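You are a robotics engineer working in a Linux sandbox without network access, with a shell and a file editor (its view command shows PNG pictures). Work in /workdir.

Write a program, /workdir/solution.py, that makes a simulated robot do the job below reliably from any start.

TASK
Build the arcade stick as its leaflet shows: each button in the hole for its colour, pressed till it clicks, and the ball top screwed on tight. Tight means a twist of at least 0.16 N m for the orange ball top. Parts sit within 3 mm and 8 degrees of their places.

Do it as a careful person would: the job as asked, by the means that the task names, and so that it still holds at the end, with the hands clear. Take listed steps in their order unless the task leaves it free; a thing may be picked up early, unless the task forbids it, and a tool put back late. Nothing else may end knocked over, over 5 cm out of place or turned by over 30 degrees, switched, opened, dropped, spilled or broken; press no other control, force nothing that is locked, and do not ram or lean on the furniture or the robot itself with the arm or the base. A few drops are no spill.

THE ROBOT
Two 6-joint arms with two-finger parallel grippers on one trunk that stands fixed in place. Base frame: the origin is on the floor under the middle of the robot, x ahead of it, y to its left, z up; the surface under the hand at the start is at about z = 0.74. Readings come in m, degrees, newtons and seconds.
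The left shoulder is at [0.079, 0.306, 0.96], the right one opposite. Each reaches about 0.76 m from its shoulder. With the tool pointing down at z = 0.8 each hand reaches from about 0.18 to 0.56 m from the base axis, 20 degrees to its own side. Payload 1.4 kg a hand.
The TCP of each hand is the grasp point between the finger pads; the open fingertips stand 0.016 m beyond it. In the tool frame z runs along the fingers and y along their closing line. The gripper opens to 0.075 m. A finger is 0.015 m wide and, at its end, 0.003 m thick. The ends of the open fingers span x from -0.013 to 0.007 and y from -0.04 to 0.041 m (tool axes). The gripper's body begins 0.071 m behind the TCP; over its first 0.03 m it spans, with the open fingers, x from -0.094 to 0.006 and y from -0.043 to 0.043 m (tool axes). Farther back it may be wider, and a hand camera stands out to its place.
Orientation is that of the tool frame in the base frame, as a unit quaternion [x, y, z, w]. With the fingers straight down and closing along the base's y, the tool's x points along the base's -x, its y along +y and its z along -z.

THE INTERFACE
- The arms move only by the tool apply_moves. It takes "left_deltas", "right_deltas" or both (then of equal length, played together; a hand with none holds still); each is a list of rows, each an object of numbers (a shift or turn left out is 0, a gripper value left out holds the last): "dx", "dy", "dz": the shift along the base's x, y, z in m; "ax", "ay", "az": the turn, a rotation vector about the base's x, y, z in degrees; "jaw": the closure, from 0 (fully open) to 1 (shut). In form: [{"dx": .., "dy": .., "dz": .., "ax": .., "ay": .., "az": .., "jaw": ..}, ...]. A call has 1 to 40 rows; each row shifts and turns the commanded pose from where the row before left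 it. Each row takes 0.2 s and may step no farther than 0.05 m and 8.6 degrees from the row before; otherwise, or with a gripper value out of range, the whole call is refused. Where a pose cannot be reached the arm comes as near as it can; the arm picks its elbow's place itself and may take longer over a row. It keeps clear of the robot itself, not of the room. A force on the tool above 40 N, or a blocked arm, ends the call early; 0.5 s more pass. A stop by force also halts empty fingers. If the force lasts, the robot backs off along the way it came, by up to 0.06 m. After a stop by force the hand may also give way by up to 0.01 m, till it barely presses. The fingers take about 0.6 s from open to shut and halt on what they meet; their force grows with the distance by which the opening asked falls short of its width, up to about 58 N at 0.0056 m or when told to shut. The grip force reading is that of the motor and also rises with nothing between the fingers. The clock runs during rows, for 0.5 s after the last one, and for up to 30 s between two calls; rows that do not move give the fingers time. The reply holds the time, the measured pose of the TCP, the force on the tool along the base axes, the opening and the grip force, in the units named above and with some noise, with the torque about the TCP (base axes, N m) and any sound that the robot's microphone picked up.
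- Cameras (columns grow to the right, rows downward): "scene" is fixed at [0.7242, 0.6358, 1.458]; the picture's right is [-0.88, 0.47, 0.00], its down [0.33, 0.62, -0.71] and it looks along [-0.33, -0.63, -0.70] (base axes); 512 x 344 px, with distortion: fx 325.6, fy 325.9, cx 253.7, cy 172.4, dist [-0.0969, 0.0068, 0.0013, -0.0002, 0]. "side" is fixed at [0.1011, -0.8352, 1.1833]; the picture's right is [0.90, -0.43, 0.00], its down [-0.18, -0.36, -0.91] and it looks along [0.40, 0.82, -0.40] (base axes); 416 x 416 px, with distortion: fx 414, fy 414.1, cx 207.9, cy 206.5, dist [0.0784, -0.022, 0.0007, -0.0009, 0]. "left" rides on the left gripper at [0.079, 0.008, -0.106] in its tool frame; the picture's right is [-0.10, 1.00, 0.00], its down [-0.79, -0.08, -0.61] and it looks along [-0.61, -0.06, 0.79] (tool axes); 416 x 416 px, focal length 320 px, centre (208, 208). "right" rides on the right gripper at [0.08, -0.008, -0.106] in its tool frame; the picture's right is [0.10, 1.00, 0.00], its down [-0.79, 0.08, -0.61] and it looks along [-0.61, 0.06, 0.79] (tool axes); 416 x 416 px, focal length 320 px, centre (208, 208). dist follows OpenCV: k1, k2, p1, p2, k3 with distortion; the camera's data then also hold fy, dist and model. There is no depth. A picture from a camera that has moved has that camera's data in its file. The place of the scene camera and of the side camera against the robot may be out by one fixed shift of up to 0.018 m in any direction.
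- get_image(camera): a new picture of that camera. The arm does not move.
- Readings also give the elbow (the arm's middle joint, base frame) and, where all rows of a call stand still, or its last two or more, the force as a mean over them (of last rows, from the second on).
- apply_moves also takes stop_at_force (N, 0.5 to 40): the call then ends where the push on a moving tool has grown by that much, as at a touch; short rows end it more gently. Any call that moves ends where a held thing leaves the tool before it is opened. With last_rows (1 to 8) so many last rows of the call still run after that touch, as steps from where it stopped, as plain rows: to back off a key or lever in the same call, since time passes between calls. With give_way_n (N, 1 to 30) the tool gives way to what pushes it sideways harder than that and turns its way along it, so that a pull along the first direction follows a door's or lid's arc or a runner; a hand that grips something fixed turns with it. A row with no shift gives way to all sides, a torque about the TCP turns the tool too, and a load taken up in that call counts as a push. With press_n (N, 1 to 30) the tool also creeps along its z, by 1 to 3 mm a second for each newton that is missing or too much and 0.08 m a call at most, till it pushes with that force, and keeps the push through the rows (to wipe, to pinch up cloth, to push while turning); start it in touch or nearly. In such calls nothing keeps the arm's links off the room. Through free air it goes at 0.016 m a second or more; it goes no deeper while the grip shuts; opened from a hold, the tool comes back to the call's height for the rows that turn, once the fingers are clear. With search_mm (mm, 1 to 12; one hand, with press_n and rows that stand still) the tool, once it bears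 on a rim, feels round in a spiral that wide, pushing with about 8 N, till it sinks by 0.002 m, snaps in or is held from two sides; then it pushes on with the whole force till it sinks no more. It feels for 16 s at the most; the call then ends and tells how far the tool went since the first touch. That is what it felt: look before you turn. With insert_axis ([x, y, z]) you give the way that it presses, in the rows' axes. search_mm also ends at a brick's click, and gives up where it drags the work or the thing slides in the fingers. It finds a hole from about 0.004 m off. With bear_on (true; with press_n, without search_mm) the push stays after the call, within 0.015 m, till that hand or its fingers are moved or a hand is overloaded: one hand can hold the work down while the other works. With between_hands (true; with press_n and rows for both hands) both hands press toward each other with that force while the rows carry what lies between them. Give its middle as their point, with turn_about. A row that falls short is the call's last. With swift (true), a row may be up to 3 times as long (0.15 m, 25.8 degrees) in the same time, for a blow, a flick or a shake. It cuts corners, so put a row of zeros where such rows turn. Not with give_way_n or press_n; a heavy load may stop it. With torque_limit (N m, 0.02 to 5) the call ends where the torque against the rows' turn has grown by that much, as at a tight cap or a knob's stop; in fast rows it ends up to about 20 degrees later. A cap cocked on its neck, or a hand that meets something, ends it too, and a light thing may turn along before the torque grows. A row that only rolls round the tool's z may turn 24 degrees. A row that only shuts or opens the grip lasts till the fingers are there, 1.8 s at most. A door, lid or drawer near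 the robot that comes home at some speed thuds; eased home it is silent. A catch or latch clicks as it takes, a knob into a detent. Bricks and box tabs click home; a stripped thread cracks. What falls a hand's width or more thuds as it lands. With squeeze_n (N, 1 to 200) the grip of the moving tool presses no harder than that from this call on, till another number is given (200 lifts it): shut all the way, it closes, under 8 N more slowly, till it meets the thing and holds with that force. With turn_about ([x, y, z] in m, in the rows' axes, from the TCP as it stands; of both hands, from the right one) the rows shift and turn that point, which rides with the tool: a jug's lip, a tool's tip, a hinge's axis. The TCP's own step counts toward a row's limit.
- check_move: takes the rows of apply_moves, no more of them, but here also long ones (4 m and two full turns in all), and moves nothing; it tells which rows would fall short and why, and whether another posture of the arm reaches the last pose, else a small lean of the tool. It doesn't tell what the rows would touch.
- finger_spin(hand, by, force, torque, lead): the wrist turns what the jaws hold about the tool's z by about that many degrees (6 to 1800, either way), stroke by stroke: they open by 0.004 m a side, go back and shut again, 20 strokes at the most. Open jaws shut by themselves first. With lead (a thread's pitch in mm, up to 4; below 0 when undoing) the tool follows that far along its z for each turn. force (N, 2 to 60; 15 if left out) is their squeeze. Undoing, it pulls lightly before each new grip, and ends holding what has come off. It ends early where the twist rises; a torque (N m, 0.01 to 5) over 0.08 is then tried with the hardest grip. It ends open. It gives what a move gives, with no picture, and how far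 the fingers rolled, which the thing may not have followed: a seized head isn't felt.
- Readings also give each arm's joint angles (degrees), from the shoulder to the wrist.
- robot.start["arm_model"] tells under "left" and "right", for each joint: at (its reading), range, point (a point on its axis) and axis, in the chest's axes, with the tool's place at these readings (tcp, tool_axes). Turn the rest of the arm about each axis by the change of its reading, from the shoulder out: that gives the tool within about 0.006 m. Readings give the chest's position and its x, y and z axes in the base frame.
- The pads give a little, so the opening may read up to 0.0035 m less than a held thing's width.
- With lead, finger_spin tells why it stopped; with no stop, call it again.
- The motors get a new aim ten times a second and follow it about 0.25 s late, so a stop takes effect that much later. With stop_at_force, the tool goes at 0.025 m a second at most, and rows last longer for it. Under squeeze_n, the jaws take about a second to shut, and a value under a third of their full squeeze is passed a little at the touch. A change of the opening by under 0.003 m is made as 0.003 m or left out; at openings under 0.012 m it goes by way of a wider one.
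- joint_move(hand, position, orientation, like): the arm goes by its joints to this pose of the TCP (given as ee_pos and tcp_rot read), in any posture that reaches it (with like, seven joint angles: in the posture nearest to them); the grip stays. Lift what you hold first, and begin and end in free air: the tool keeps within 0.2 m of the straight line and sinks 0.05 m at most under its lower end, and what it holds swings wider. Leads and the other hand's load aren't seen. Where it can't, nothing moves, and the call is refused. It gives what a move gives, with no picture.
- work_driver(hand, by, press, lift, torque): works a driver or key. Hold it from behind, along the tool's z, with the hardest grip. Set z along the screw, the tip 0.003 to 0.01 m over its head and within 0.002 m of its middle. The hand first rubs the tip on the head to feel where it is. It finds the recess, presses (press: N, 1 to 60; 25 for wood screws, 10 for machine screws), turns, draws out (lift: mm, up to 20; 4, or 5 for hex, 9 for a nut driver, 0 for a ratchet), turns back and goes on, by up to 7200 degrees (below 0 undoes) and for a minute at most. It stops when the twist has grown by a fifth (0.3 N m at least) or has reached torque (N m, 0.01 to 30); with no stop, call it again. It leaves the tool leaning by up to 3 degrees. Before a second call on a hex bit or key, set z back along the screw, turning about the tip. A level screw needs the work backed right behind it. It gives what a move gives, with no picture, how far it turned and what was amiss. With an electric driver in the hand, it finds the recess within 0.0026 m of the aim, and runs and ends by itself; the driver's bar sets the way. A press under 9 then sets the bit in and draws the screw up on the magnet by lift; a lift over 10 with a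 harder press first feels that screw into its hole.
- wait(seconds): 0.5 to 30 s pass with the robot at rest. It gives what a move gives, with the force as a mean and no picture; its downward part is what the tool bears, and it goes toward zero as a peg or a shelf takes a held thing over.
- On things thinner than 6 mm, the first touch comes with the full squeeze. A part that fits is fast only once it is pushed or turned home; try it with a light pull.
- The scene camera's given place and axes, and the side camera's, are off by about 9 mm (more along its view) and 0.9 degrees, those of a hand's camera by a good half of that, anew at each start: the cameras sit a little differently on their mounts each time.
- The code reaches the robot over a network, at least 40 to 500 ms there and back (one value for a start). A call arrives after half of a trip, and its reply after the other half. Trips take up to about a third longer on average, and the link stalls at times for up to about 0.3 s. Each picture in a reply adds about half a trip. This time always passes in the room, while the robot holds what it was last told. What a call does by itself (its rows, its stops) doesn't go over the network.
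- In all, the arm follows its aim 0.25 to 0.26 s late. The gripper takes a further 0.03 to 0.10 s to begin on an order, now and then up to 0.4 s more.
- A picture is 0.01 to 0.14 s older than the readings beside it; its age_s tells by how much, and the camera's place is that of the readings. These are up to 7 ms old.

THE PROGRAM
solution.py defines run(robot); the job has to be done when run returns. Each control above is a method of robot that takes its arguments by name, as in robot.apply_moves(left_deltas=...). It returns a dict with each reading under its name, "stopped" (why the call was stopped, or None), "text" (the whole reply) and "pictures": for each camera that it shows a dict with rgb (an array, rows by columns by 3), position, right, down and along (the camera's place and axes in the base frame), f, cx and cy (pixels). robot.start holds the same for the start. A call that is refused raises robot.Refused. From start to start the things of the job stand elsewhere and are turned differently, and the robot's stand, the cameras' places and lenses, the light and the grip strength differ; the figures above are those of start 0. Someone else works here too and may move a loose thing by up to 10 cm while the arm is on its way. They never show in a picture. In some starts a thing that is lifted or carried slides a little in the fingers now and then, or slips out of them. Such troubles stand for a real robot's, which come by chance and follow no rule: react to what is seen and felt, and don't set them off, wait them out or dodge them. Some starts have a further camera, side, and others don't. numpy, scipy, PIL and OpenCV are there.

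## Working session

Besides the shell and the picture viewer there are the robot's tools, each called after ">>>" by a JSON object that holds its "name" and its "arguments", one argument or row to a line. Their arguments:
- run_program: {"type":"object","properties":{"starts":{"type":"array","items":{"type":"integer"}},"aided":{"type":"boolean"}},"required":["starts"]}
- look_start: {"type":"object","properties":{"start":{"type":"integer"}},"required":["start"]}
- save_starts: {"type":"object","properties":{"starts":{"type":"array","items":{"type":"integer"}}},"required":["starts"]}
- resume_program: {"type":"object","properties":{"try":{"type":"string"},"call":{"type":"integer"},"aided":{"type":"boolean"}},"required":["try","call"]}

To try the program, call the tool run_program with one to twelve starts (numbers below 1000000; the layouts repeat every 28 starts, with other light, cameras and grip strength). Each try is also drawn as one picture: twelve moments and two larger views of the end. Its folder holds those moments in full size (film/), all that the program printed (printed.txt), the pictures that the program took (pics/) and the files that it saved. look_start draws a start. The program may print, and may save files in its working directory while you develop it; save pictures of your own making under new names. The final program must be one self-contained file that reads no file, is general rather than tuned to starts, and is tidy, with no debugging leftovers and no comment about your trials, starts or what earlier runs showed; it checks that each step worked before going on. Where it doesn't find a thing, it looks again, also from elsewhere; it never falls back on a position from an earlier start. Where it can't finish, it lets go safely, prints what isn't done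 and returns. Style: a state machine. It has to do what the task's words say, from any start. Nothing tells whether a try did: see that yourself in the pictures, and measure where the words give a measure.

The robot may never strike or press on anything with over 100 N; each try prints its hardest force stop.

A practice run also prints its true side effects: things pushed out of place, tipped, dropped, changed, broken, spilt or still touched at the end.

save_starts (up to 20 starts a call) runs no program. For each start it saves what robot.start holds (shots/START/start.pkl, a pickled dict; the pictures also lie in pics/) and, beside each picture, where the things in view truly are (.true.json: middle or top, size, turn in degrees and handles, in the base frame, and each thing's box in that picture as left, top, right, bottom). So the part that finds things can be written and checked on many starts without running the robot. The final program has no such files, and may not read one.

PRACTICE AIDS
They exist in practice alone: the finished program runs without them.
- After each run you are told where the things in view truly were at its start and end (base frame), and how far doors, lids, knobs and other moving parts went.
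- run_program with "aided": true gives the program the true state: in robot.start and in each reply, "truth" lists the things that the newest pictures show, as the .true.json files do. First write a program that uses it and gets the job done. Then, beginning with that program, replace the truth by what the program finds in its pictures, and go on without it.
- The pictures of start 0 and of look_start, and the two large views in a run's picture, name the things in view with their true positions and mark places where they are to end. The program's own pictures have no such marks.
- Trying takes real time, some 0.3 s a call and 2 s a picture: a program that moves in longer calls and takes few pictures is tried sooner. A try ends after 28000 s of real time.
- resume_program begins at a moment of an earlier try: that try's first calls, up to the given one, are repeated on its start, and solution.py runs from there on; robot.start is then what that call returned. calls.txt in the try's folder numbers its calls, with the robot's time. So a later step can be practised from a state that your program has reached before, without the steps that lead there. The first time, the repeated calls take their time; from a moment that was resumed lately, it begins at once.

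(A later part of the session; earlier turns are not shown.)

```bash
cd /workdir; cat src/m2_see.py src/m2b_parts.py src/m2c_search.py
```

```text
# ---------------------------------------------------------------------------------------------
# Pictures, and fitting models to them

BY_HAND, BY_THING = 1, 2       # marks for what is hidden in a picture


def camera_pose(picture):
    axes = np.transpose([picture['right'], picture['down'], picture['along']])
    return rigid(Rotation.from_matrix(axes).as_matrix(), picture['position'])


class View:
    """A picture with the pose of its camera; from a hand camera, also with the arm's state."""

    def __init__(self, picture, arm=None):
        self.rgb = np.asarray(picture['rgb'], np.float32)
        self.grey = self.rgb.mean(2)
        self.size = np.array(self.grey.shape[::-1])
        self.focal = np.array([picture['f'], picture.get('fy', picture['f'])])
        self.centre = np.array([picture['cx'], picture['cy']]) - 0.5
        self.distortion = np.array(picture.get('dist', np.zeros(5)), float)
        self.pose, self.arm = camera_pose(picture), arm
        self.hidden, self.field = np.zeros(self.grey.shape, np.uint8), None
        if arm:
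            self.q = arm.chain.inverse(shift(*-arm.picture_offset) @ self.pose @ invert(arm.given_mount))
            self.opening = arm.opening
            self.relocate()

    def relocate(self):
        """Takes the camera's pose from the arm's error model, and masks the hand."""
        self.pose = self.arm.camera(self.q)
        self.hidden[:] = 0
        self.hide((carry(self.tool, piece) for piece in hand_pieces(self.opening)), BY_HAND)

    @property
    def tool(self):
        return self.pose @ invert(self.arm.mount())

    @property
    def eye(self):
        return self.pose[:3, 3]

    def project(self, points):
        """Pixels of points; those behind the camera land far outside the picture."""
        local = (points - self.eye) @ self.pose[:3, :3]
        flat = local[..., :2] / np.maximum(local[..., 2:], 0.2 * length(local)[..., None])
        if self.distortion.any():
            k1, k2, p1, p2, k3 = self.distortion
            x, y = flat[..., 0], flat[..., 1]
            r = np.minimum(x * x + y * y, 1.5)
            gain = 1 + r * (k1 + r * (k2 + r * k3))
            flat = np.stack([x * gain + 2 * p1 * x * y + p2 * (r + 2 * x * x),
                             y * gain + 2 * p2 * x * y + p1 * (r + 2 * y * y)], -1)
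        return flat * self.focal + self.centre

    def rays(self, pixels):
        matrix = np.array([[self.focal[0], 0, self.centre[0]], [0, self.focal[1], self.centre[1]],
                           [0, 0, 1]])
        flat = cv2.undistortPoints(np.reshape(pixels, (-1, 1, 2)).astype(float), matrix,
                                   self.distortion)[:, 0]
        return unit(np.c_[flat, np.ones(len(flat))] @ self.pose[:3, :3].T)

    def on_level(self, pixels, height):
        rays = self.rays(pixels)
        return self.eye + rays * (height - self.eye[2]) / np.minimum(rays[:, 2:], -1e-3)

    def hide(self, pieces, mark):
        """Masks the outlines of convex pieces."""
        for piece in pieces:
            hull = cv2.convexHull(np.rint(self.project(piece) * 8).astype(np.int32))
            cv2.fillConvexPoly(self.hidden, hull, mark, shift=3)

    def without(self, pieces):
        """The same view with further pieces masked."""
        view = copy.copy(self)
        view.hidden = self.hidden.copy()
        view.hide(pieces, BY_THING)
        return view

    def frames(self, pixels, margin):
        return ((pixels >= margin) & (pixels <= self.size - 1 - margin)).all(-1)

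    def shows(self, pixels, margin, mark=BY_HAND):
        """Whether pixels lie in the picture and clear of what is masked, from that mark on."""
        mask = cv2.dilate(self.hidden, np.ones((2 * margin + 1, 2 * margin + 1), np.uint8))
        u, v = np.moveaxis(np.rint(np.clip(pixels, 0, self.size - 1)).astype(int), -1, 0)
        return self.frames(pixels, margin) & (mask[v, u] < mark)


def sample(image, pixels, smooth=cv2.INTER_CUBIC):
    """The image at an array (n x m x 2) of pixels."""
    return cv2.remap(image, pixels.astype(np.float32), None, smooth,
                     borderMode=cv2.BORDER_REPLICATE)


def profiles(image, pixels, normals, offsets):
    """The image across edges, at offsets along their normals, averaged a little along the edges."""
    across = pixels[:, None] + offsets[..., None] * normals[:, None]
    along = (normals[:, ::-1] * [1, -1])[:, None]
    return sum(sample(image, across + k * along) for k in (-1, 0, 1)) / 3


def peaks(score, offsets):
    """For each row of scores, the index of its peak and the offset there, between the steps."""
    index = np.clip(score.argmax(1), 1, len(offsets) - 2)
    before, at, after = (score[np.arange(len(index)), index + k] for k in (-1, 0, 1))
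    fraction = np.clip(0.5 * (before - after) / np.minimum(before - 2 * at + after, -1e-9), -1, 1)
    return index, offsets[index] + fraction * (offsets[1] - offsets[0])


def normals_of(view, points, tangents):
    """Pixels of points on lines, and the lines' normals in the picture."""
    pixels = view.project(points)
    along = unit(view.project(points + 1e-4 * tangents) - pixels)
    return pixels, along[:, ::-1] * [1, -1]


@dataclass
class Edges:
    """Model points, the pixels where their edges were found, and how many were looked for."""
    points: np.ndarray
    pixels: np.ndarray
    normals: np.ndarray
    sought: int


@dataclass
class Fit(Guess):
    seen: np.ndarray       # the pose as it looks, with the picture's bias
    matched: int
    sought: int
    surprise: float        # how many standard deviations the pose lies from the guess
    score: float = 0.0

    @property
    def share(self):
        return self.matched / max(self.sought, 1)

    @property
    def merit(self):
        return self.score - 0.004 * self.surprise ** 2


def fit_model(views, guess, find_edges, reaches, start=None, bias=np.zeros((6, 0))):
    """Fits a model's pose to pictures.

    find_edges(view, pose, reach) looks for the model's edges within so many pixels; it begins
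    at start, if that is given. The columns of bias are steps by which the model may seem off.
    """
    pose, doubt = guess.pose if start is None else start, np.c_[guess.doubt, bias]
    count, scales = doubt.shape[1], np.r_[[1 / MM] * 3, [0.5 / DEG] * 3]
    x = np.linalg.lstsq(np.vstack([doubt * scales[:, None], 0.1 * np.eye(count)]),
                        np.r_[step_between(guess.pose, pose) * scales, np.zeros(count)], None)[0]
    for reach in reaches:
        found = [(view, find_edges(view, pose, reach)) for view in views]
        for scale in (reach / 2, reach / 4, max(reach / 8, 0.35)):
            trials = displaced(guess.pose, (x + 1e-3 * np.eye(count + 1, count, -1)) @ doubt.T)
            misses = np.concatenate([((view.project(carry(trials, edges.points)) - edges.pixels)
                                      * edges.normals).sum(-1) for view, edges in found], 1)
            miss, slope = misses[0], (misses[1:] - misses[0]) / 1e-3
            weighted = slope / (1 + (miss / scale) ** 2) / max(scale, 0.6) ** 2
            information = weighted @ slope.T + np.eye(count)
            x = x - np.linalg.solve(information, weighted @ miss + x)
        pose = displaced(guess.pose, doubt @ x)
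    own = guess.doubt.shape[1]
    return Fit(displaced(guess.pose, guess.doubt @ x[:own]),
               guess.doubt @ np.linalg.cholesky(np.linalg.inv(information)[:own, :own]), pose,
               int((abs(miss) < 0.8).sum()), sum(edges.sought for _, edges in found), length(x))


# -- the fingers

def finger_points(points, opening):
    """Points of a finger (mm; y from its pad outward) for both fingers, in the tool's frame."""
    points = np.array(points, float) * MM + [0, opening / 2, 0]
    return [points, points * [1, -1, 1]]


def hand_pieces(opening):
    """Convex pieces that cover the hand as its camera sees it."""
    tip = [(6, 0, 15.5), (-6, 0, 15.5), (6, 3, 15), (-6, 3, 15), (-10.6, 0, 10), (6, 8.6, -16),
           (6, 0, -16), (-30.3, 0, -20)]
    root = [(6, 8.6, -16), (6, 0, -16), (-30.3, 0, -20), (6, 14.5, -28), (6, 24, -50),
            (6, 32, -72), (6, -2, -72), (-65, 0, -72)]
    body = box_corners((-94, -60, -100), (6, 60, -62)) * MM
    return finger_points(tip, opening) + finger_points(root, opening) + [body]


FINGER_EDGES = [((-30.3, 0, -20), (-10.6, 0, 10), 14), ((-3, 0, 15), (4, 0, 15), 3),
                ((6, 3.8, 8), (6, 8.6, -16), 14), ((5.85, 14.5, -28), (6.3, 23.2, -50), 8)]


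def find_finger_edges(view, pose, reach):
    """The outline of the dark fingers against what is brighter."""
    local = np.vstack([np.linspace(a, b, n) for a, b, n in FINGER_EDGES])
    tangents = np.vstack([np.tile(unit(np.subtract(b, a)), (n, 1)) for a, b, n in FINGER_EDGES])
    points = np.vstack(finger_points(local, view.opening))
    tangents = np.vstack([tangents, tangents * [-1, 1, -1]])
    pixels, normals = normals_of(view, carry(pose, points), tangents @ pose[:3, :3].T)
    offsets = np.arange(-reach - 1, reach + 1.01, 0.25)
    values = profiles(view.grey, pixels, normals, offsets)
    rise = values[:, 8:] - values[:, :-8]
    _, offset = peaks(rise, offsets[4:-4])
    good = rise.max(1) > 8
    return Edges(points[good], (pixels + offset[:, None] * normals)[good], normals[good], len(good))


# -- the case

def case_lines():
    """Points along the light lines printed on the case, with their tangents and widths."""
    rows = []
    for (x, y), radius in RINGS:
        angle = np.linspace(0, 2 * np.pi, int(radius / (0.6 * MM)), endpoint=False)
        c, s, zero = np.cos(angle), np.sin(angle), 0 * angle
        rows.append(np.c_[x + radius * c, y + radius * s, zero, -s, c, zero, zero + 1.2 * MM])
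    for first, last, y, width in STRIPES:
        rows.append([(x, y, 0, 1, 0, 0, width) for x in np.arange(first + 5 * MM, last - 4 * MM, 9 * MM)])
    rows = np.vstack(rows)
    return rows[:, :3], rows[:, 3:6], rows[:, 6]


CASE_LINES = case_lines()


def find_case_lines(view, pose, reach):
    points, tangents, widths = CASE_LINES
    places, tangents = carry(pose, points), tangents @ pose[:3, :3].T
    pixels, normals = normals_of(view, places, tangents)
    sideways = view.project(places + np.cross(tangents, pose[:3, 2]) * widths[:, None] / 2) - pixels
    half = np.maximum(abs((sideways * normals).sum(1)), 1.0)
    seen = view.shows(pixels, margin=4)
    if not seen.any():
        return Edges(points[seen], pixels[seen], normals[seen], 0)
    points, pixels, normals, half = points[seen], pixels[seen], normals[seen], half[seen, None]
    offsets = np.arange(-reach - 0.5, reach + 0.51, 0.5)
    a, b, c, d = (profiles(view.grey, pixels, normals, offsets + k)
                  for k in (-half - 0.8, -half + 0.8, half - 0.8, half + 0.8))
    contrast = np.minimum(b - a, c - d) / (np.maximum(a, d) + 8)
    best, _ = peaks(np.minimum(contrast, 0.6) + 0.05 * contrast - 0.1 * abs(offsets) / reach, offsets)
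    near = abs(offsets - offsets[best, None]) <= 1.5
    index, offset = peaks((b - a + c - d) * near, offsets)
    good = contrast[np.arange(len(index)), index] > 0.1
    return Edges(points[good], (pixels + offset[:, None] * normals)[good], normals[good], len(good))


def ridge_image(view):
    """High where the picture has thin, light lines."""
    light = cv2.GaussianBlur(np.log(view.grey + 8), (0, 0), 0.7)
    ridges = np.minimum(light - cv2.morphologyEx(light, cv2.MORPH_OPEN, np.ones((7, 7))), 0.5)
    return ridges * (view.hidden == 0)


def lock_on_case(view, guess):
    """Tries poses of the case within the doubt; returns those whose rings best meet light lines."""
    ridges = ridge_image(view)
    ridges = cv2.GaussianBlur(ridges, (0, 0), 2) - cv2.GaussianBlur(ridges, (0, 0), 8)
    slide, pad = 20, 64
    ridges = np.pad(cv2.resize(ridges, None, fx=0.5, fy=0.5, interpolation=cv2.INTER_AREA), pad)
    windows = np.lib.stride_tricks.sliding_window_view(ridges, (2 * slide + 1,) * 2)
    points = CASE_LINES[0][CASE_LINES[2] < 2 * MM][::2]
    draws = np.random.default_rng(0).normal(size=(120, guess.doubt.shape[1])) * 1.3
    results = []
    for pose in displaced(guess.pose, np.vstack([0 * draws[0], draws]) @ guess.doubt.T):
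        pixels = view.project(carry(pose, points))
        corner = np.rint(pixels / 2 - 0.25).astype(int) + pad - slide
        keep = ((corner >= 0) & (corner < windows.shape[1::-1])).all(1)
        if keep.sum() < 20:
            continue
        score = windows[corner[keep, 1], corner[keep, 0]].sum(0)
        v, u = np.unravel_index(score.argmax(), score.shape)
        middle = pixels[keep].mean(0)
        old, new = view.rays([middle, middle + 2 * np.array([u - slide, v - slide])])
        swing = transfer(view.eye, pose[:3, 3])[:, 3:] @ np.cross(old, new)
        results.append((score.max(), displaced(pose, swing)))
    return [pose for _, pose in sorted(results, key=lambda result: -result[0])[:3]]


@dataclass
class Sighting:
    """The camera's pose against the case, with its covariance, at some joint readings."""
    q: np.ndarray
    camera: np.ndarray
    noise: np.ndarray


def fit_case(view, case):
    """The case as a hand's view shows it, where it is expected within the guess; or None."""
    origin = case.pose[:3, 3]
    guess = case.widened(transfer(view.eye, origin) @ view.arm.doubt(view.q))
    middle = view.on_level(view.centre, origin[2])[0]
    blur = np.linalg.norm((transfer(origin, middle) @ guess.doubt)[:3])
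    if blur < 3 * MM:
        fits = [fit_model([view], guess, find_case_lines, (6, 4, 3, 2, 2))]
    else:
        fits = [fit_model([view], Guess(start, WIDE_DOUBT), find_case_lines, (6, 5, 4, 3, 2, 2))
                for start in lock_on_case(view, guess)]
    return max(fits, key=lambda fit: fit.matched, default=None)


WIDE_DOUBT = columns(*[15 * MM] * 3, *[4 * DEG] * 3)


def sight_case(view, case):
    """Measures the camera against the case, which is expected within the guess; or None."""
    fit = fit_case(view, case)
    if fit is not None:
        fit = fit_model([view], Guess(fit.pose, WIDE_DOUBT), find_case_lines, (2, 2, 2))
    if fit is None or fit.matched < 70 or fit.share < 0.65:
        return None
    doubt = np.c_[transfer(fit.pose[:3, 3], view.eye) @ fit.doubt, view.arm.play(view.q)]
    return Sighting(view.q, invert(fit.pose) @ view.pose, doubt @ doubt.T)


def fit_fingers(arm, views):
    """Measures the camera's pose on the tool from the outline of the fingers."""
    for view in views:
        view.pose = arm.given_mount
    doubt = transfer(arm.given_mount[:3, 3], np.zeros(3)) * ERROR_SPREAD[MOUNT] * 2
    guesses = [fit_model(views, Guess(shift(*start), doubt), find_finger_edges, (20, 14, 8, 5, 3, 2, 2))
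               for start in np.vstack([np.zeros(3), np.eye(3), -np.eye(3)]) * 5 * MM]
    fit = max(guesses, key=lambda f: f.matched)
    for view in views:
        view.relocate()
    if fit.share < 0.3:
        return None
    mount = invert(fit.pose) @ arm.given_mount
    doubt = np.c_[fit.doubt * np.sqrt(len(views)), columns(*[0.1 * MM] * 3, 0, 0, 0)]
< truncated lines 329-366 >
...):
        self.outline, self.bore = np.array(outline, float) * MM, bore * MM
        self.radius, height = self.outline.max(0)
        holds = [(0, 0, 9, 0), (0, 0, 12, 2), (0, 0, 14.5, 5), (0, 5, 15, 9)]
        pitches = np.r_[-180:180:5, 52.5, 57, 58.5, 61.5, 63]
        super().__init__(2 * self.radius, height, grip * MM, holds, pitches, 24, reversible=bore > 0)
        rims = [circle(r, z, max(int(r * 2.4 / MM), 24))
                for r, z in [*self.outline, (self.bore, 0), (self.bore, height)] if r > MM]
        sharp = np.concatenate([np.full(len(rim), k not in smooth) for k, rim in enumerate(rims)])
        self.rims = np.vstack(rims), unit(np.cross(UP, np.vstack(rims))), sharp

    def solids(self, pose):
        return [drum(pose, max(r0, r1), z0, z1)
                for (r0, z0), (r1, z1) in zip(self.outline, self.outline[1:]) if z1 - z0 > MM / 2]

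    def hull(self):
        return np.vstack([circle(r, z, 16) for r, z in self.outline])

    def blocks(self, points, directions):
        """Whether the part lies in the way from each point along its direction."""
        way = points[:, None] + directions[:, None] * np.geomspace(0.7, 45, 30)[:, None] * MM
        radius, heights = length(way[..., :2]), self.outline[:, 1]
        outer = np.interp(way[..., 2], heights + 1e-9 * np.arange(len(heights)), self.outline[:, 0],
                          left=0, right=0)
        return ((radius < outer - 0.05 * MM) & (radius > self.bore + 0.05 * MM)).any(1)

    def edges(self, eye):
        """Points, tangents and weights of the edges seen from a place in the part's frame."""
        points, tangents, sharp = self.rims
        for (r0, z0), (r1, z1) in zip(self.outline, self.outline[1:]):
            if r0 == r1 and z1 - z0 > 3 * MM and length(eye[:2]) > 1.5 * r0:
                heights = np.linspace(z0 + MM, z1 - MM, int((z1 - z0) / (2 * MM)))
                angles = bearing(eye) + np.array([-1, 1]) * np.arccos(r0 / length(eye[:2]))
                sides = np.array([(r0 * np.cos(a), r0 * np.sin(a), z) for a in angles for z in heights])
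                points, tangents = np.vstack([points, sides]), np.vstack([tangents, 0 * sides + UP])
                sharp = np.r_[sharp, np.ones(len(sides), bool)]
        toward = unit(eye - points)
        inner = self.blocks(points, -toward)
        seen = ~self.blocks(points, toward) & (sharp | ~inner)
        return points[seen], tangents[seen], np.where(inner, INNER_WEIGHT, 1)[seen]


class Ball(Turned):
    """A ball with a flat round its threaded hole."""

    faces = (1, 1, 1)

    def __init__(self, radius, middle):
        angles = np.r_[np.arcsin(-middle / radius), np.arange(-45, 91, 15) * DEG]
        super().__init__(np.c_[radius * np.cos(angles), middle + radius * np.sin(angles)], middle)

    def edges(self, eye):
        toward = eye - self.middle
        sine = self.radius / length(toward)
        frame = Rotation.align_vectors([toward], [UP])[0].as_matrix()
        limb = circle(self.radius * np.sqrt(1 - sine ** 2), self.radius * sine, 60)
        return limb @ frame.T + self.middle, unit(np.cross(UP, limb)) @ frame.T, np.ones(60)


class Bar(Shape):
    """A block that is held across its y, given by its sizes and the rounding of its top (mm)."""

    faces, slants = (0, 1, 0), np.array([0, -3, 3, -6, 6]) * DEG

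    def __init__(self, sizes, rounding):
        self.half, self.rounding = np.array(sizes) * MM / 2, rounding * MM
        holds = [(along, 0, 12, (along / 30) ** 2) for along in range(-90, 91, 15)]
        super().__init__(*2 * self.half[1:], self.half[2], holds, np.arange(-180, 180, 5), 2)

    def solids(self, pose):
        return [Solid(pose @ shift(z=self.half[2]), tuple(self.half))]

    def hull(self):
        x, y, z = self.half
        return np.array(list(itertools.product(np.linspace(-x, x, 12), (-y, y), (0, 2 * z))))

    def edges(self, eye):
        """Only the outline: the rounded edges within it do not show."""
        points, tangents, eye = [], [], eye - self.half[2] * UP
        for axis, across in enumerate(([1, 2], [0, 2], [0, 1])):
            count = int(np.clip(self.half[axis] / (1.5 * MM), 4, 40))
            for signs in itertools.product((-1, 1), repeat=2):
                rounding = self.rounding * (axis == 2 or signs[1] > 0)
                middle = (self.half[across] - rounding) * signs
                toward = (eye[across] - middle) @ [1, 1j]
                angles = np.angle(toward) + np.array([-1, 1]) * np.arccos(min(rounding / abs(toward), 1))
                normals = np.c_[np.cos(angles), np.sin(angles)]
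                for normal in normals[(normals * signs > 0).all(1)]:
                    line = np.zeros((count, 3))
                    line[:, across] = middle + rounding * normal
                    line[:, axis] = np.linspace(-1, 1, count) * (self.half[axis] - self.rounding)
                    points.append(line + self.half[2] * UP)
                    tangents.append(np.tile(np.eye(3)[axis], (count, 1)))
        points = np.vstack(points)
        return points, np.vstack(tangents), np.ones(len(points))


def button_shape(body, flange, cap):
    head = [(flange, 21), (flange, 23.8), (cap, 25.6), (cap, 29.9), (cap / 2, 32.2), (0, 33)]
    shape = Turned([(body, 0), (body, 21)] + head, grip=22.5, smooth=(1, 6))
    shape.head = Turned(head, grip=22.5, smooth=(4,))
    shape.stands, shape.lies = (0.0, np.pi), (np.arctan2(21, flange - body),)
    return shape


BIG_BUTTON = button_shape(14.25, 17.05, 12.55)
SMALL_BUTTON = button_shape(11.5, 13.9, 9.5)
COVER = Turned([(7.05, 0), (7.05, 31.2)], grip=23, bore=4.8)
COVER.lies = (np.pi / 2,)
WASHER = Turned([(21.1, 0), (21.1, 2.5)], grip=1.25, bore=7.8)
WASHER.leans = list(itertools.product(range(0, 360, 45), (15, 35)))
BALL = Ball(17.5, 15.5)
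REST = Bar((220, 40, 17), 5)
REST.leans = [(0, tilt) for tilt in range(-24, 25, 6)]

# The washer comes on a board, lying on two rails that run along the board's x.
BOARD = Bar((124, 112, 4), 0.5)
RAILS_HALF, RAILS_HEIGHT, RAILS_PLACE = np.array([16.5, 12]) * MM, 14 * MM, 28 * MM


def edge_field(view):
    """For each pixel, the direction (as a doubled angle) and the clearness of its colour edge."""
    if view.field is None:
        smooth = cv2.GaussianBlur(view.rgb, (0, 0), 0.8)
        across, down = (cv2.Sobel(smooth, cv2.CV_32F, *order) / 8 for order in ((1, 0), (0, 1)))
        power = (across ** 2 + down ** 2).sum(2)
        floor = 4 * np.median(power) + (0.025 * smooth.mean(2)) ** 2
        field = np.dstack([(across ** 2 - down ** 2).sum(2), 2 * (across * down).sum(2)])
        view.field = field / (power + floor)[..., None]
    return view.field


def seen_edges(view, shape, pose):
    """The part's edges that the view shows: points on the part, pixels, normals and weights."""
    points, tangents, weights = shape.edges(carry(invert(pose), view.eye[None])[0])
    places = carry(pose, points)
    pixels, normals = normals_of(view, places, tangents @ pose[:3, :3].T)
    seen = view.shows(pixels, 2)
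    if view.arm:
        local = carry(invert(view.tool), places)
        seen |= ((abs(local[:, 1]) < view.opening / 2 + 2 * MM) & view.shows(pixels, 2, BY_THING)
                 & (pixels[:, 1] < 0.8 * view.size[1]))
    return points[seen], pixels[seen], normals[seen], weights[seen]


def doubled(normals):
    return np.c_[normals[:, 0] ** 2 - normals[:, 1] ** 2, 2 * normals[:, 0] * normals[:, 1]]


def edge_score(view, shape, pose):
    """How well (up to 1) the picture bears out the part's edges."""
    _, pixels, normals, weights = seen_edges(view, shape, pose)
    if len(pixels) < 8:
        return 0.0
    field = sample(edge_field(view), pixels[None], cv2.INTER_LINEAR)[0]
    return float((field * doubled(normals)).sum(1) @ weights / (weights.sum() + 3))


def lock_on_part(view, shape, guess, draws):
    """Tries poses of a part within the guess; returns those whose edges best meet the picture's."""
    origin, doubt = guess.pose[:3, 3], guess.doubt
    along = unit(origin - view.eye)
    across = doubt[:3] - np.outer(along, along @ doubt[:3])
    spread = np.linalg.norm(across, 2) * view.focal[0] / length(origin - view.eye)
    slide = int(np.clip(3 * spread, 2, 45))
    field = np.pad(edge_field(view), [(slide, slide)] * 2 + [(0, 0)])
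    windows = np.lib.stride_tricks.sliding_window_view(field, (2 * slide + 1,) * 2, (0, 1))
    offsets = np.arange(-slide, slide + 1)
    far = 0.008 * (offsets[:, None] ** 2 + offsets ** 2) / max(spread, 1) ** 2
    steps = np.random.default_rng(0).normal(size=(draws, doubt.shape[1])) * 1.2
    steps[0] = 0
    results = []
    for step, pose in zip(steps, displaced(guess.pose, steps @ doubt.T)):
        pose[:3, 3] = origin + along * ((pose[:3, 3] - origin) @ along)
        points, tangents, weights = shape.edges(carry(invert(pose), view.eye[None])[0])
        pixels, normals = normals_of(view, carry(pose, points), tangents @ pose[:3, :3].T)
        inside = view.frames(pixels, 0)
        if inside.sum() < 8:
            continue
        u, v = np.rint(pixels[inside]).astype(int).T
        pattern = doubled(normals[inside]) * weights[inside, None] / (weights[inside].sum() + 3)
        score = np.einsum('nkij,nk->ij', windows[v, u], pattern.astype(np.float32))
        score = score - far - 0.002 * (step ** 2).sum()
        row, column = np.unravel_index(score.argmax(), score.shape)
        middle = pixels[inside].mean(0)
        old, new = view.rays([middle, middle + [column - slide, row - slide]])
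        reach = length(carry(pose, points[inside]) - view.eye).mean()
        results.append((score.max(), shift(*(new - old) * reach) @ pose))
    return [pose for _, pose in sorted(results, key=lambda result: -result[0])[:1 + draws // 15][:3]]


def edge_finder(shape):
    def find_edges(view, pose, reach):
        points, pixels, normals, _ = seen_edges(view, shape, pose)
        if not len(points):
            return Edges(points, pixels, normals, 0)
        offsets = np.arange(-reach - 1.5, reach + 1.51, 0.5)
        values = profiles(view.rgb, pixels, normals, offsets)
        steps = length(values[:, 4:] - values[:, :-4])
        offsets = offsets[2:-2]
        summit = (steps >= np.roll(steps, 1, 1)) & (steps >= np.roll(steps, -1, 1))
        summit[:, [0, -1]] = False
        best = (steps * summit * np.exp(-0.7 * (offsets / reach) ** 2)).argmax(1)
        _, offset = peaks(steps * (abs(offsets - offsets[best, None]) < 0.6), offsets)
        found = pixels + offset[:, None] * normals
        field = sample(edge_field(view), found[None], cv2.INTER_LINEAR)[0]
        good = summit.any(1) & ((field * doubled(normals)).sum(1) > 0.25)
        return Edges(points[good], found[good], normals[good], len(good))
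    return find_edges


def fit_part(view, shape, guess, draws=30, blur=np.zeros((6, 0))):
    """The pose of a part that is expected within the guess, with its edge score.

    The columns of blur are steps by which the camera's own pose makes the part seem off. Besides,
    a part's distance is told by its size, which glare and softness make look a little off.
    """
    size = np.r_[(guess.pose[:3, 3] - view.eye) * 0.2 * MM / max(shape.width, shape.height), 0, 0, 0]
    blur = Guess(guess.pose, size[:, None]).widened(blur).doubt
    starts = lock_on_part(view, shape, guess.widened(blur), draws) or [guess.pose]
    fits = [fit_model([view], guess, edge_finder(shape), (2.5, 2, 1.5, 1.5), start, blur) for start in starts]
    for fit in fits:
        fit.score = edge_score(view, shape, fit.seen)
    return max(fits, key=lambda fit: fit.merit)
# ---------------------------------------------------------------------------------------------
# Searching the table

CELL = 5 * MM
MAP_CORNER = np.array([-0.2, -1.06])
MAP_POINTS = MAP_CORNER + CELL * np.moveaxis(np.mgrid[:230, :425], 0, -1)


def from_above(view, image, height):
    """An image of the view laid out on the map at some height, and which cells the view shows."""
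    points = np.dstack([MAP_POINTS, np.full(MAP_POINTS.shape[:2], height)])
    pixels = view.project(points)
    shown = view.shows(pixels, 3) & (unit(view.eye - points)[..., 2] > np.sin(17 * DEG))
    return sample(image, pixels, cv2.INTER_LINEAR), shown


def case_patterns(yaw):
    """What the case looks like on the map: its outline, its holes and its stripes.

    Each pattern is a pair of regions, of which the first is the warmer or the lighter one.
    """
    local = CELL * np.moveaxis(np.mgrid[-42:43, -42:43], 0, -1) @ turn('z', yaw)[:2, :2]
    edge = (abs(local) - CASE_HALF).max(-1)
    holes = np.min([length(local - middle) - radius for middle, radius in RINGS[:-1]], 0)
    stripes = np.max(abs(local - [55 * MM, 86 * MM]) - [80 * MM, 7 * MM], -1)
    inside = (edge < -6 * MM) & (stripes > 6 * MM)
    return [((edge > 4 * MM) & (edge < 24 * MM), inside & (edge > -26 * MM)),
            (inside & (holes > -2 * MM) & (holes < 16 * MM), holes < -6 * MM),
            (stripes < 0, inside & (stripes < 24 * MM))]


def case_matches(view):
    """For each yaw, the pose at which the view looks most like the case, after its score (up to 3)."""
    colour, shown = from_above(view, np.log(view.rgb + 6), TABLE + CASE_HEIGHT)
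    if shown.sum() < 1500:
        return []
    rows, columns_ = np.nonzero(shown)
    window = np.s_[rows.min():rows.max() + 1, columns_.min():columns_.max() + 1]
    colour, shown = colour[window], np.float32(shown[window])
    warmth, light = (np.dstack([shown, shown * image, shown * image ** 2])
                     for image in (colour[..., 0] - colour[..., 2], colour.mean(2)))
    matches = []
    for yaw in np.arange(0, 360, 7.5) * DEG:
        score = 0
        for image, regions in zip((warmth, light, warmth), case_patterns(yaw)):
            count, first, second = np.moveaxis(
                [cv2.filter2D(image, -1, np.float32(region / region.sum()),
                              borderType=cv2.BORDER_CONSTANT) for region in regions], -1, 0)
            mean = first / (count + 1e-3)
            spread = np.maximum(second / (count + 1e-3) - mean ** 2, 0).sum(0)
            step = mean[0] - mean[1]
            score = score + count.min(0) * step / np.sqrt(step ** 2 + 2 * spread + 0.01)
        cell = np.unravel_index(score.argmax(), score.shape)
        matches.append((score[cell], shift(*MAP_POINTS[window][cell], TABLE + CASE_HEIGHT) @ turn('z', yaw)))
    return matches


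def case_candidates(views):
    """Poses at which the views seem to show the case, the likeliest first."""
    matches, poses = [], []
    for view in views:
        matches = sorted(matches + case_matches(view), key=lambda match: -match[0])
        if matches and matches[0][0] > 2.2:
            break
    for _, pose in matches:
        if all(length(step_between(pose, other) / np.repeat([0.04, 20 * DEG], 3)) > 1 for other in poses):
            poses.append(pose)
    return poses
```

```bash
cd /workdir && cp -r src old/src_ctx11a && for f in src/m*.py; do awk -v f=$(basename $f | cut -d_ -f1) 'length>100 {print f":"FNR":"length}' $f; done | tr '\n' ' '; sed -n 325,332p src/m2_see.py; sed -n 1,36p src/m2b_parts.py
```

```text
m1:96:103 m1:130:102 m1:151:103 m1:259:102 m2:25:105 m2:218:106 m2:240:102 m2:320:104 m2b:14:106 m2b:16:103 m2b:25:103 m2b:30:103 m2b:39:101 m2b:67:104 m2b:119:105 m2b:222:101 m2b:251:101 m2b:254:110 m2c:33:103 m2c:54:109 m2c:66:106 m3:47:107 m3:127:108 m3:174:108 m3:195:104 m3:197:105 m3:205:113 m3:234:110 m4b:28:101 m4b:77:101 m4b:101:105 m4b:110:103 m4b:118:106 m4b:139:102 m4b:224:111 m4b:229:112 m4b:234:105 m4b:242:110 m4b:262:106 m4b:326:106 m4b:339:103 m4b:341:109 m4b:348:105 m4b:349:101 m4b:352:103 m4b:355:105 m4b:378:111 m4b:379:114 m4b:395:111 m4b:399:112 m5:75:110 m5:121:101 m5:165:105 m5:180:110 m5:228:101 m5:236:101 m5:256:101 m5:267:105 m5:280:104 m5:290:107 m5:330:103 m5:335:101 m6:6:102 m6:90:105 m6:91:123 m6:106:112 m6:140:102 m6:162:108 m6:195:101 m6:218:110 m6:223:108 m6:250:105 m6:295:119 m6:338:104 m6:343:102 m6:349:111     if fit.share < 0.3:
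        return None
    mount = invert(fit.pose) @ arm.given_mount
    doubt = np.c_[fit.doubt * np.sqrt(len(views)), columns(*[0.1 * MM] * 3, 0, 0, 0)]
    doubt = transfer(np.zeros(3), mount[:3, 3]) @ doubt
    return mount, np.linalg.inv(np.linalg.cholesky(doubt @ doubt.T))


# -- the parts; each has its origin in the middle of its foot, and z up

INNER_WEIGHT = 0.3      # of an edge within a part's outline, which shade may wipe out


class Shape:
    """What the parts' shapes share: how they can be held, and which poses of them look alike."""

    stands, lies = (0.0,), ()      # the tilts at which it rests on an end, and on its side
    leans = ()                     # the yaws and tilts (degrees) at which it may lean on something
    slants = np.zeros(1)           # by which the pads may be out of level as they take it

    def __init__(self, width, height, grip, holds, pitches, spins, reversible=False):
        """A hold is: a place along the part's x, its x and z in the tool's frame (all mm), and a cost."""
        self.width, self.height, self.middle, self.reversible = width, height, grip * UP, reversible
        self.grasps = np.array([tool_pose([along * MM, 0, grip], 0, pitch) @ shift(-x * MM, 0, -z * MM)
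                                for along, x, z, _ in holds for pitch in pitches * DEG])
        self.grasp_costs = np.repeat([hold[-1] for hold in holds], len(pitches))
        self.head = self           # what shows of it once it is fitted
        self.likes = turn('z', np.linspace(0, 2 * np.pi, spins, endpoint=False))
        if reversible:
            self.likes = np.vstack([self.likes, shift(z=height) @ turn('y', np.pi) @ self.likes])

    def resting(self, pose, level):
        """The pose, raised or lowered till the part lies on a level, or one for each of its points."""
        return shift(z=(level - carry(pose, self.hull())[..., 2]).max(-1)) @ pose


class Turned(Shape):
    """A part that is round about its z, given by its outline (radius, height; mm) from the foot up."""

    faces = (1, 1, 0)              # the axes that span the directions in which pads can lie on it

    def __init__(self, outline, grip, bore=0.0, smooth=()):
        self.outline, self.bore = np.array(outline, float) * MM, bore * MM
        self.radius, height = self.outline.max(0)
```

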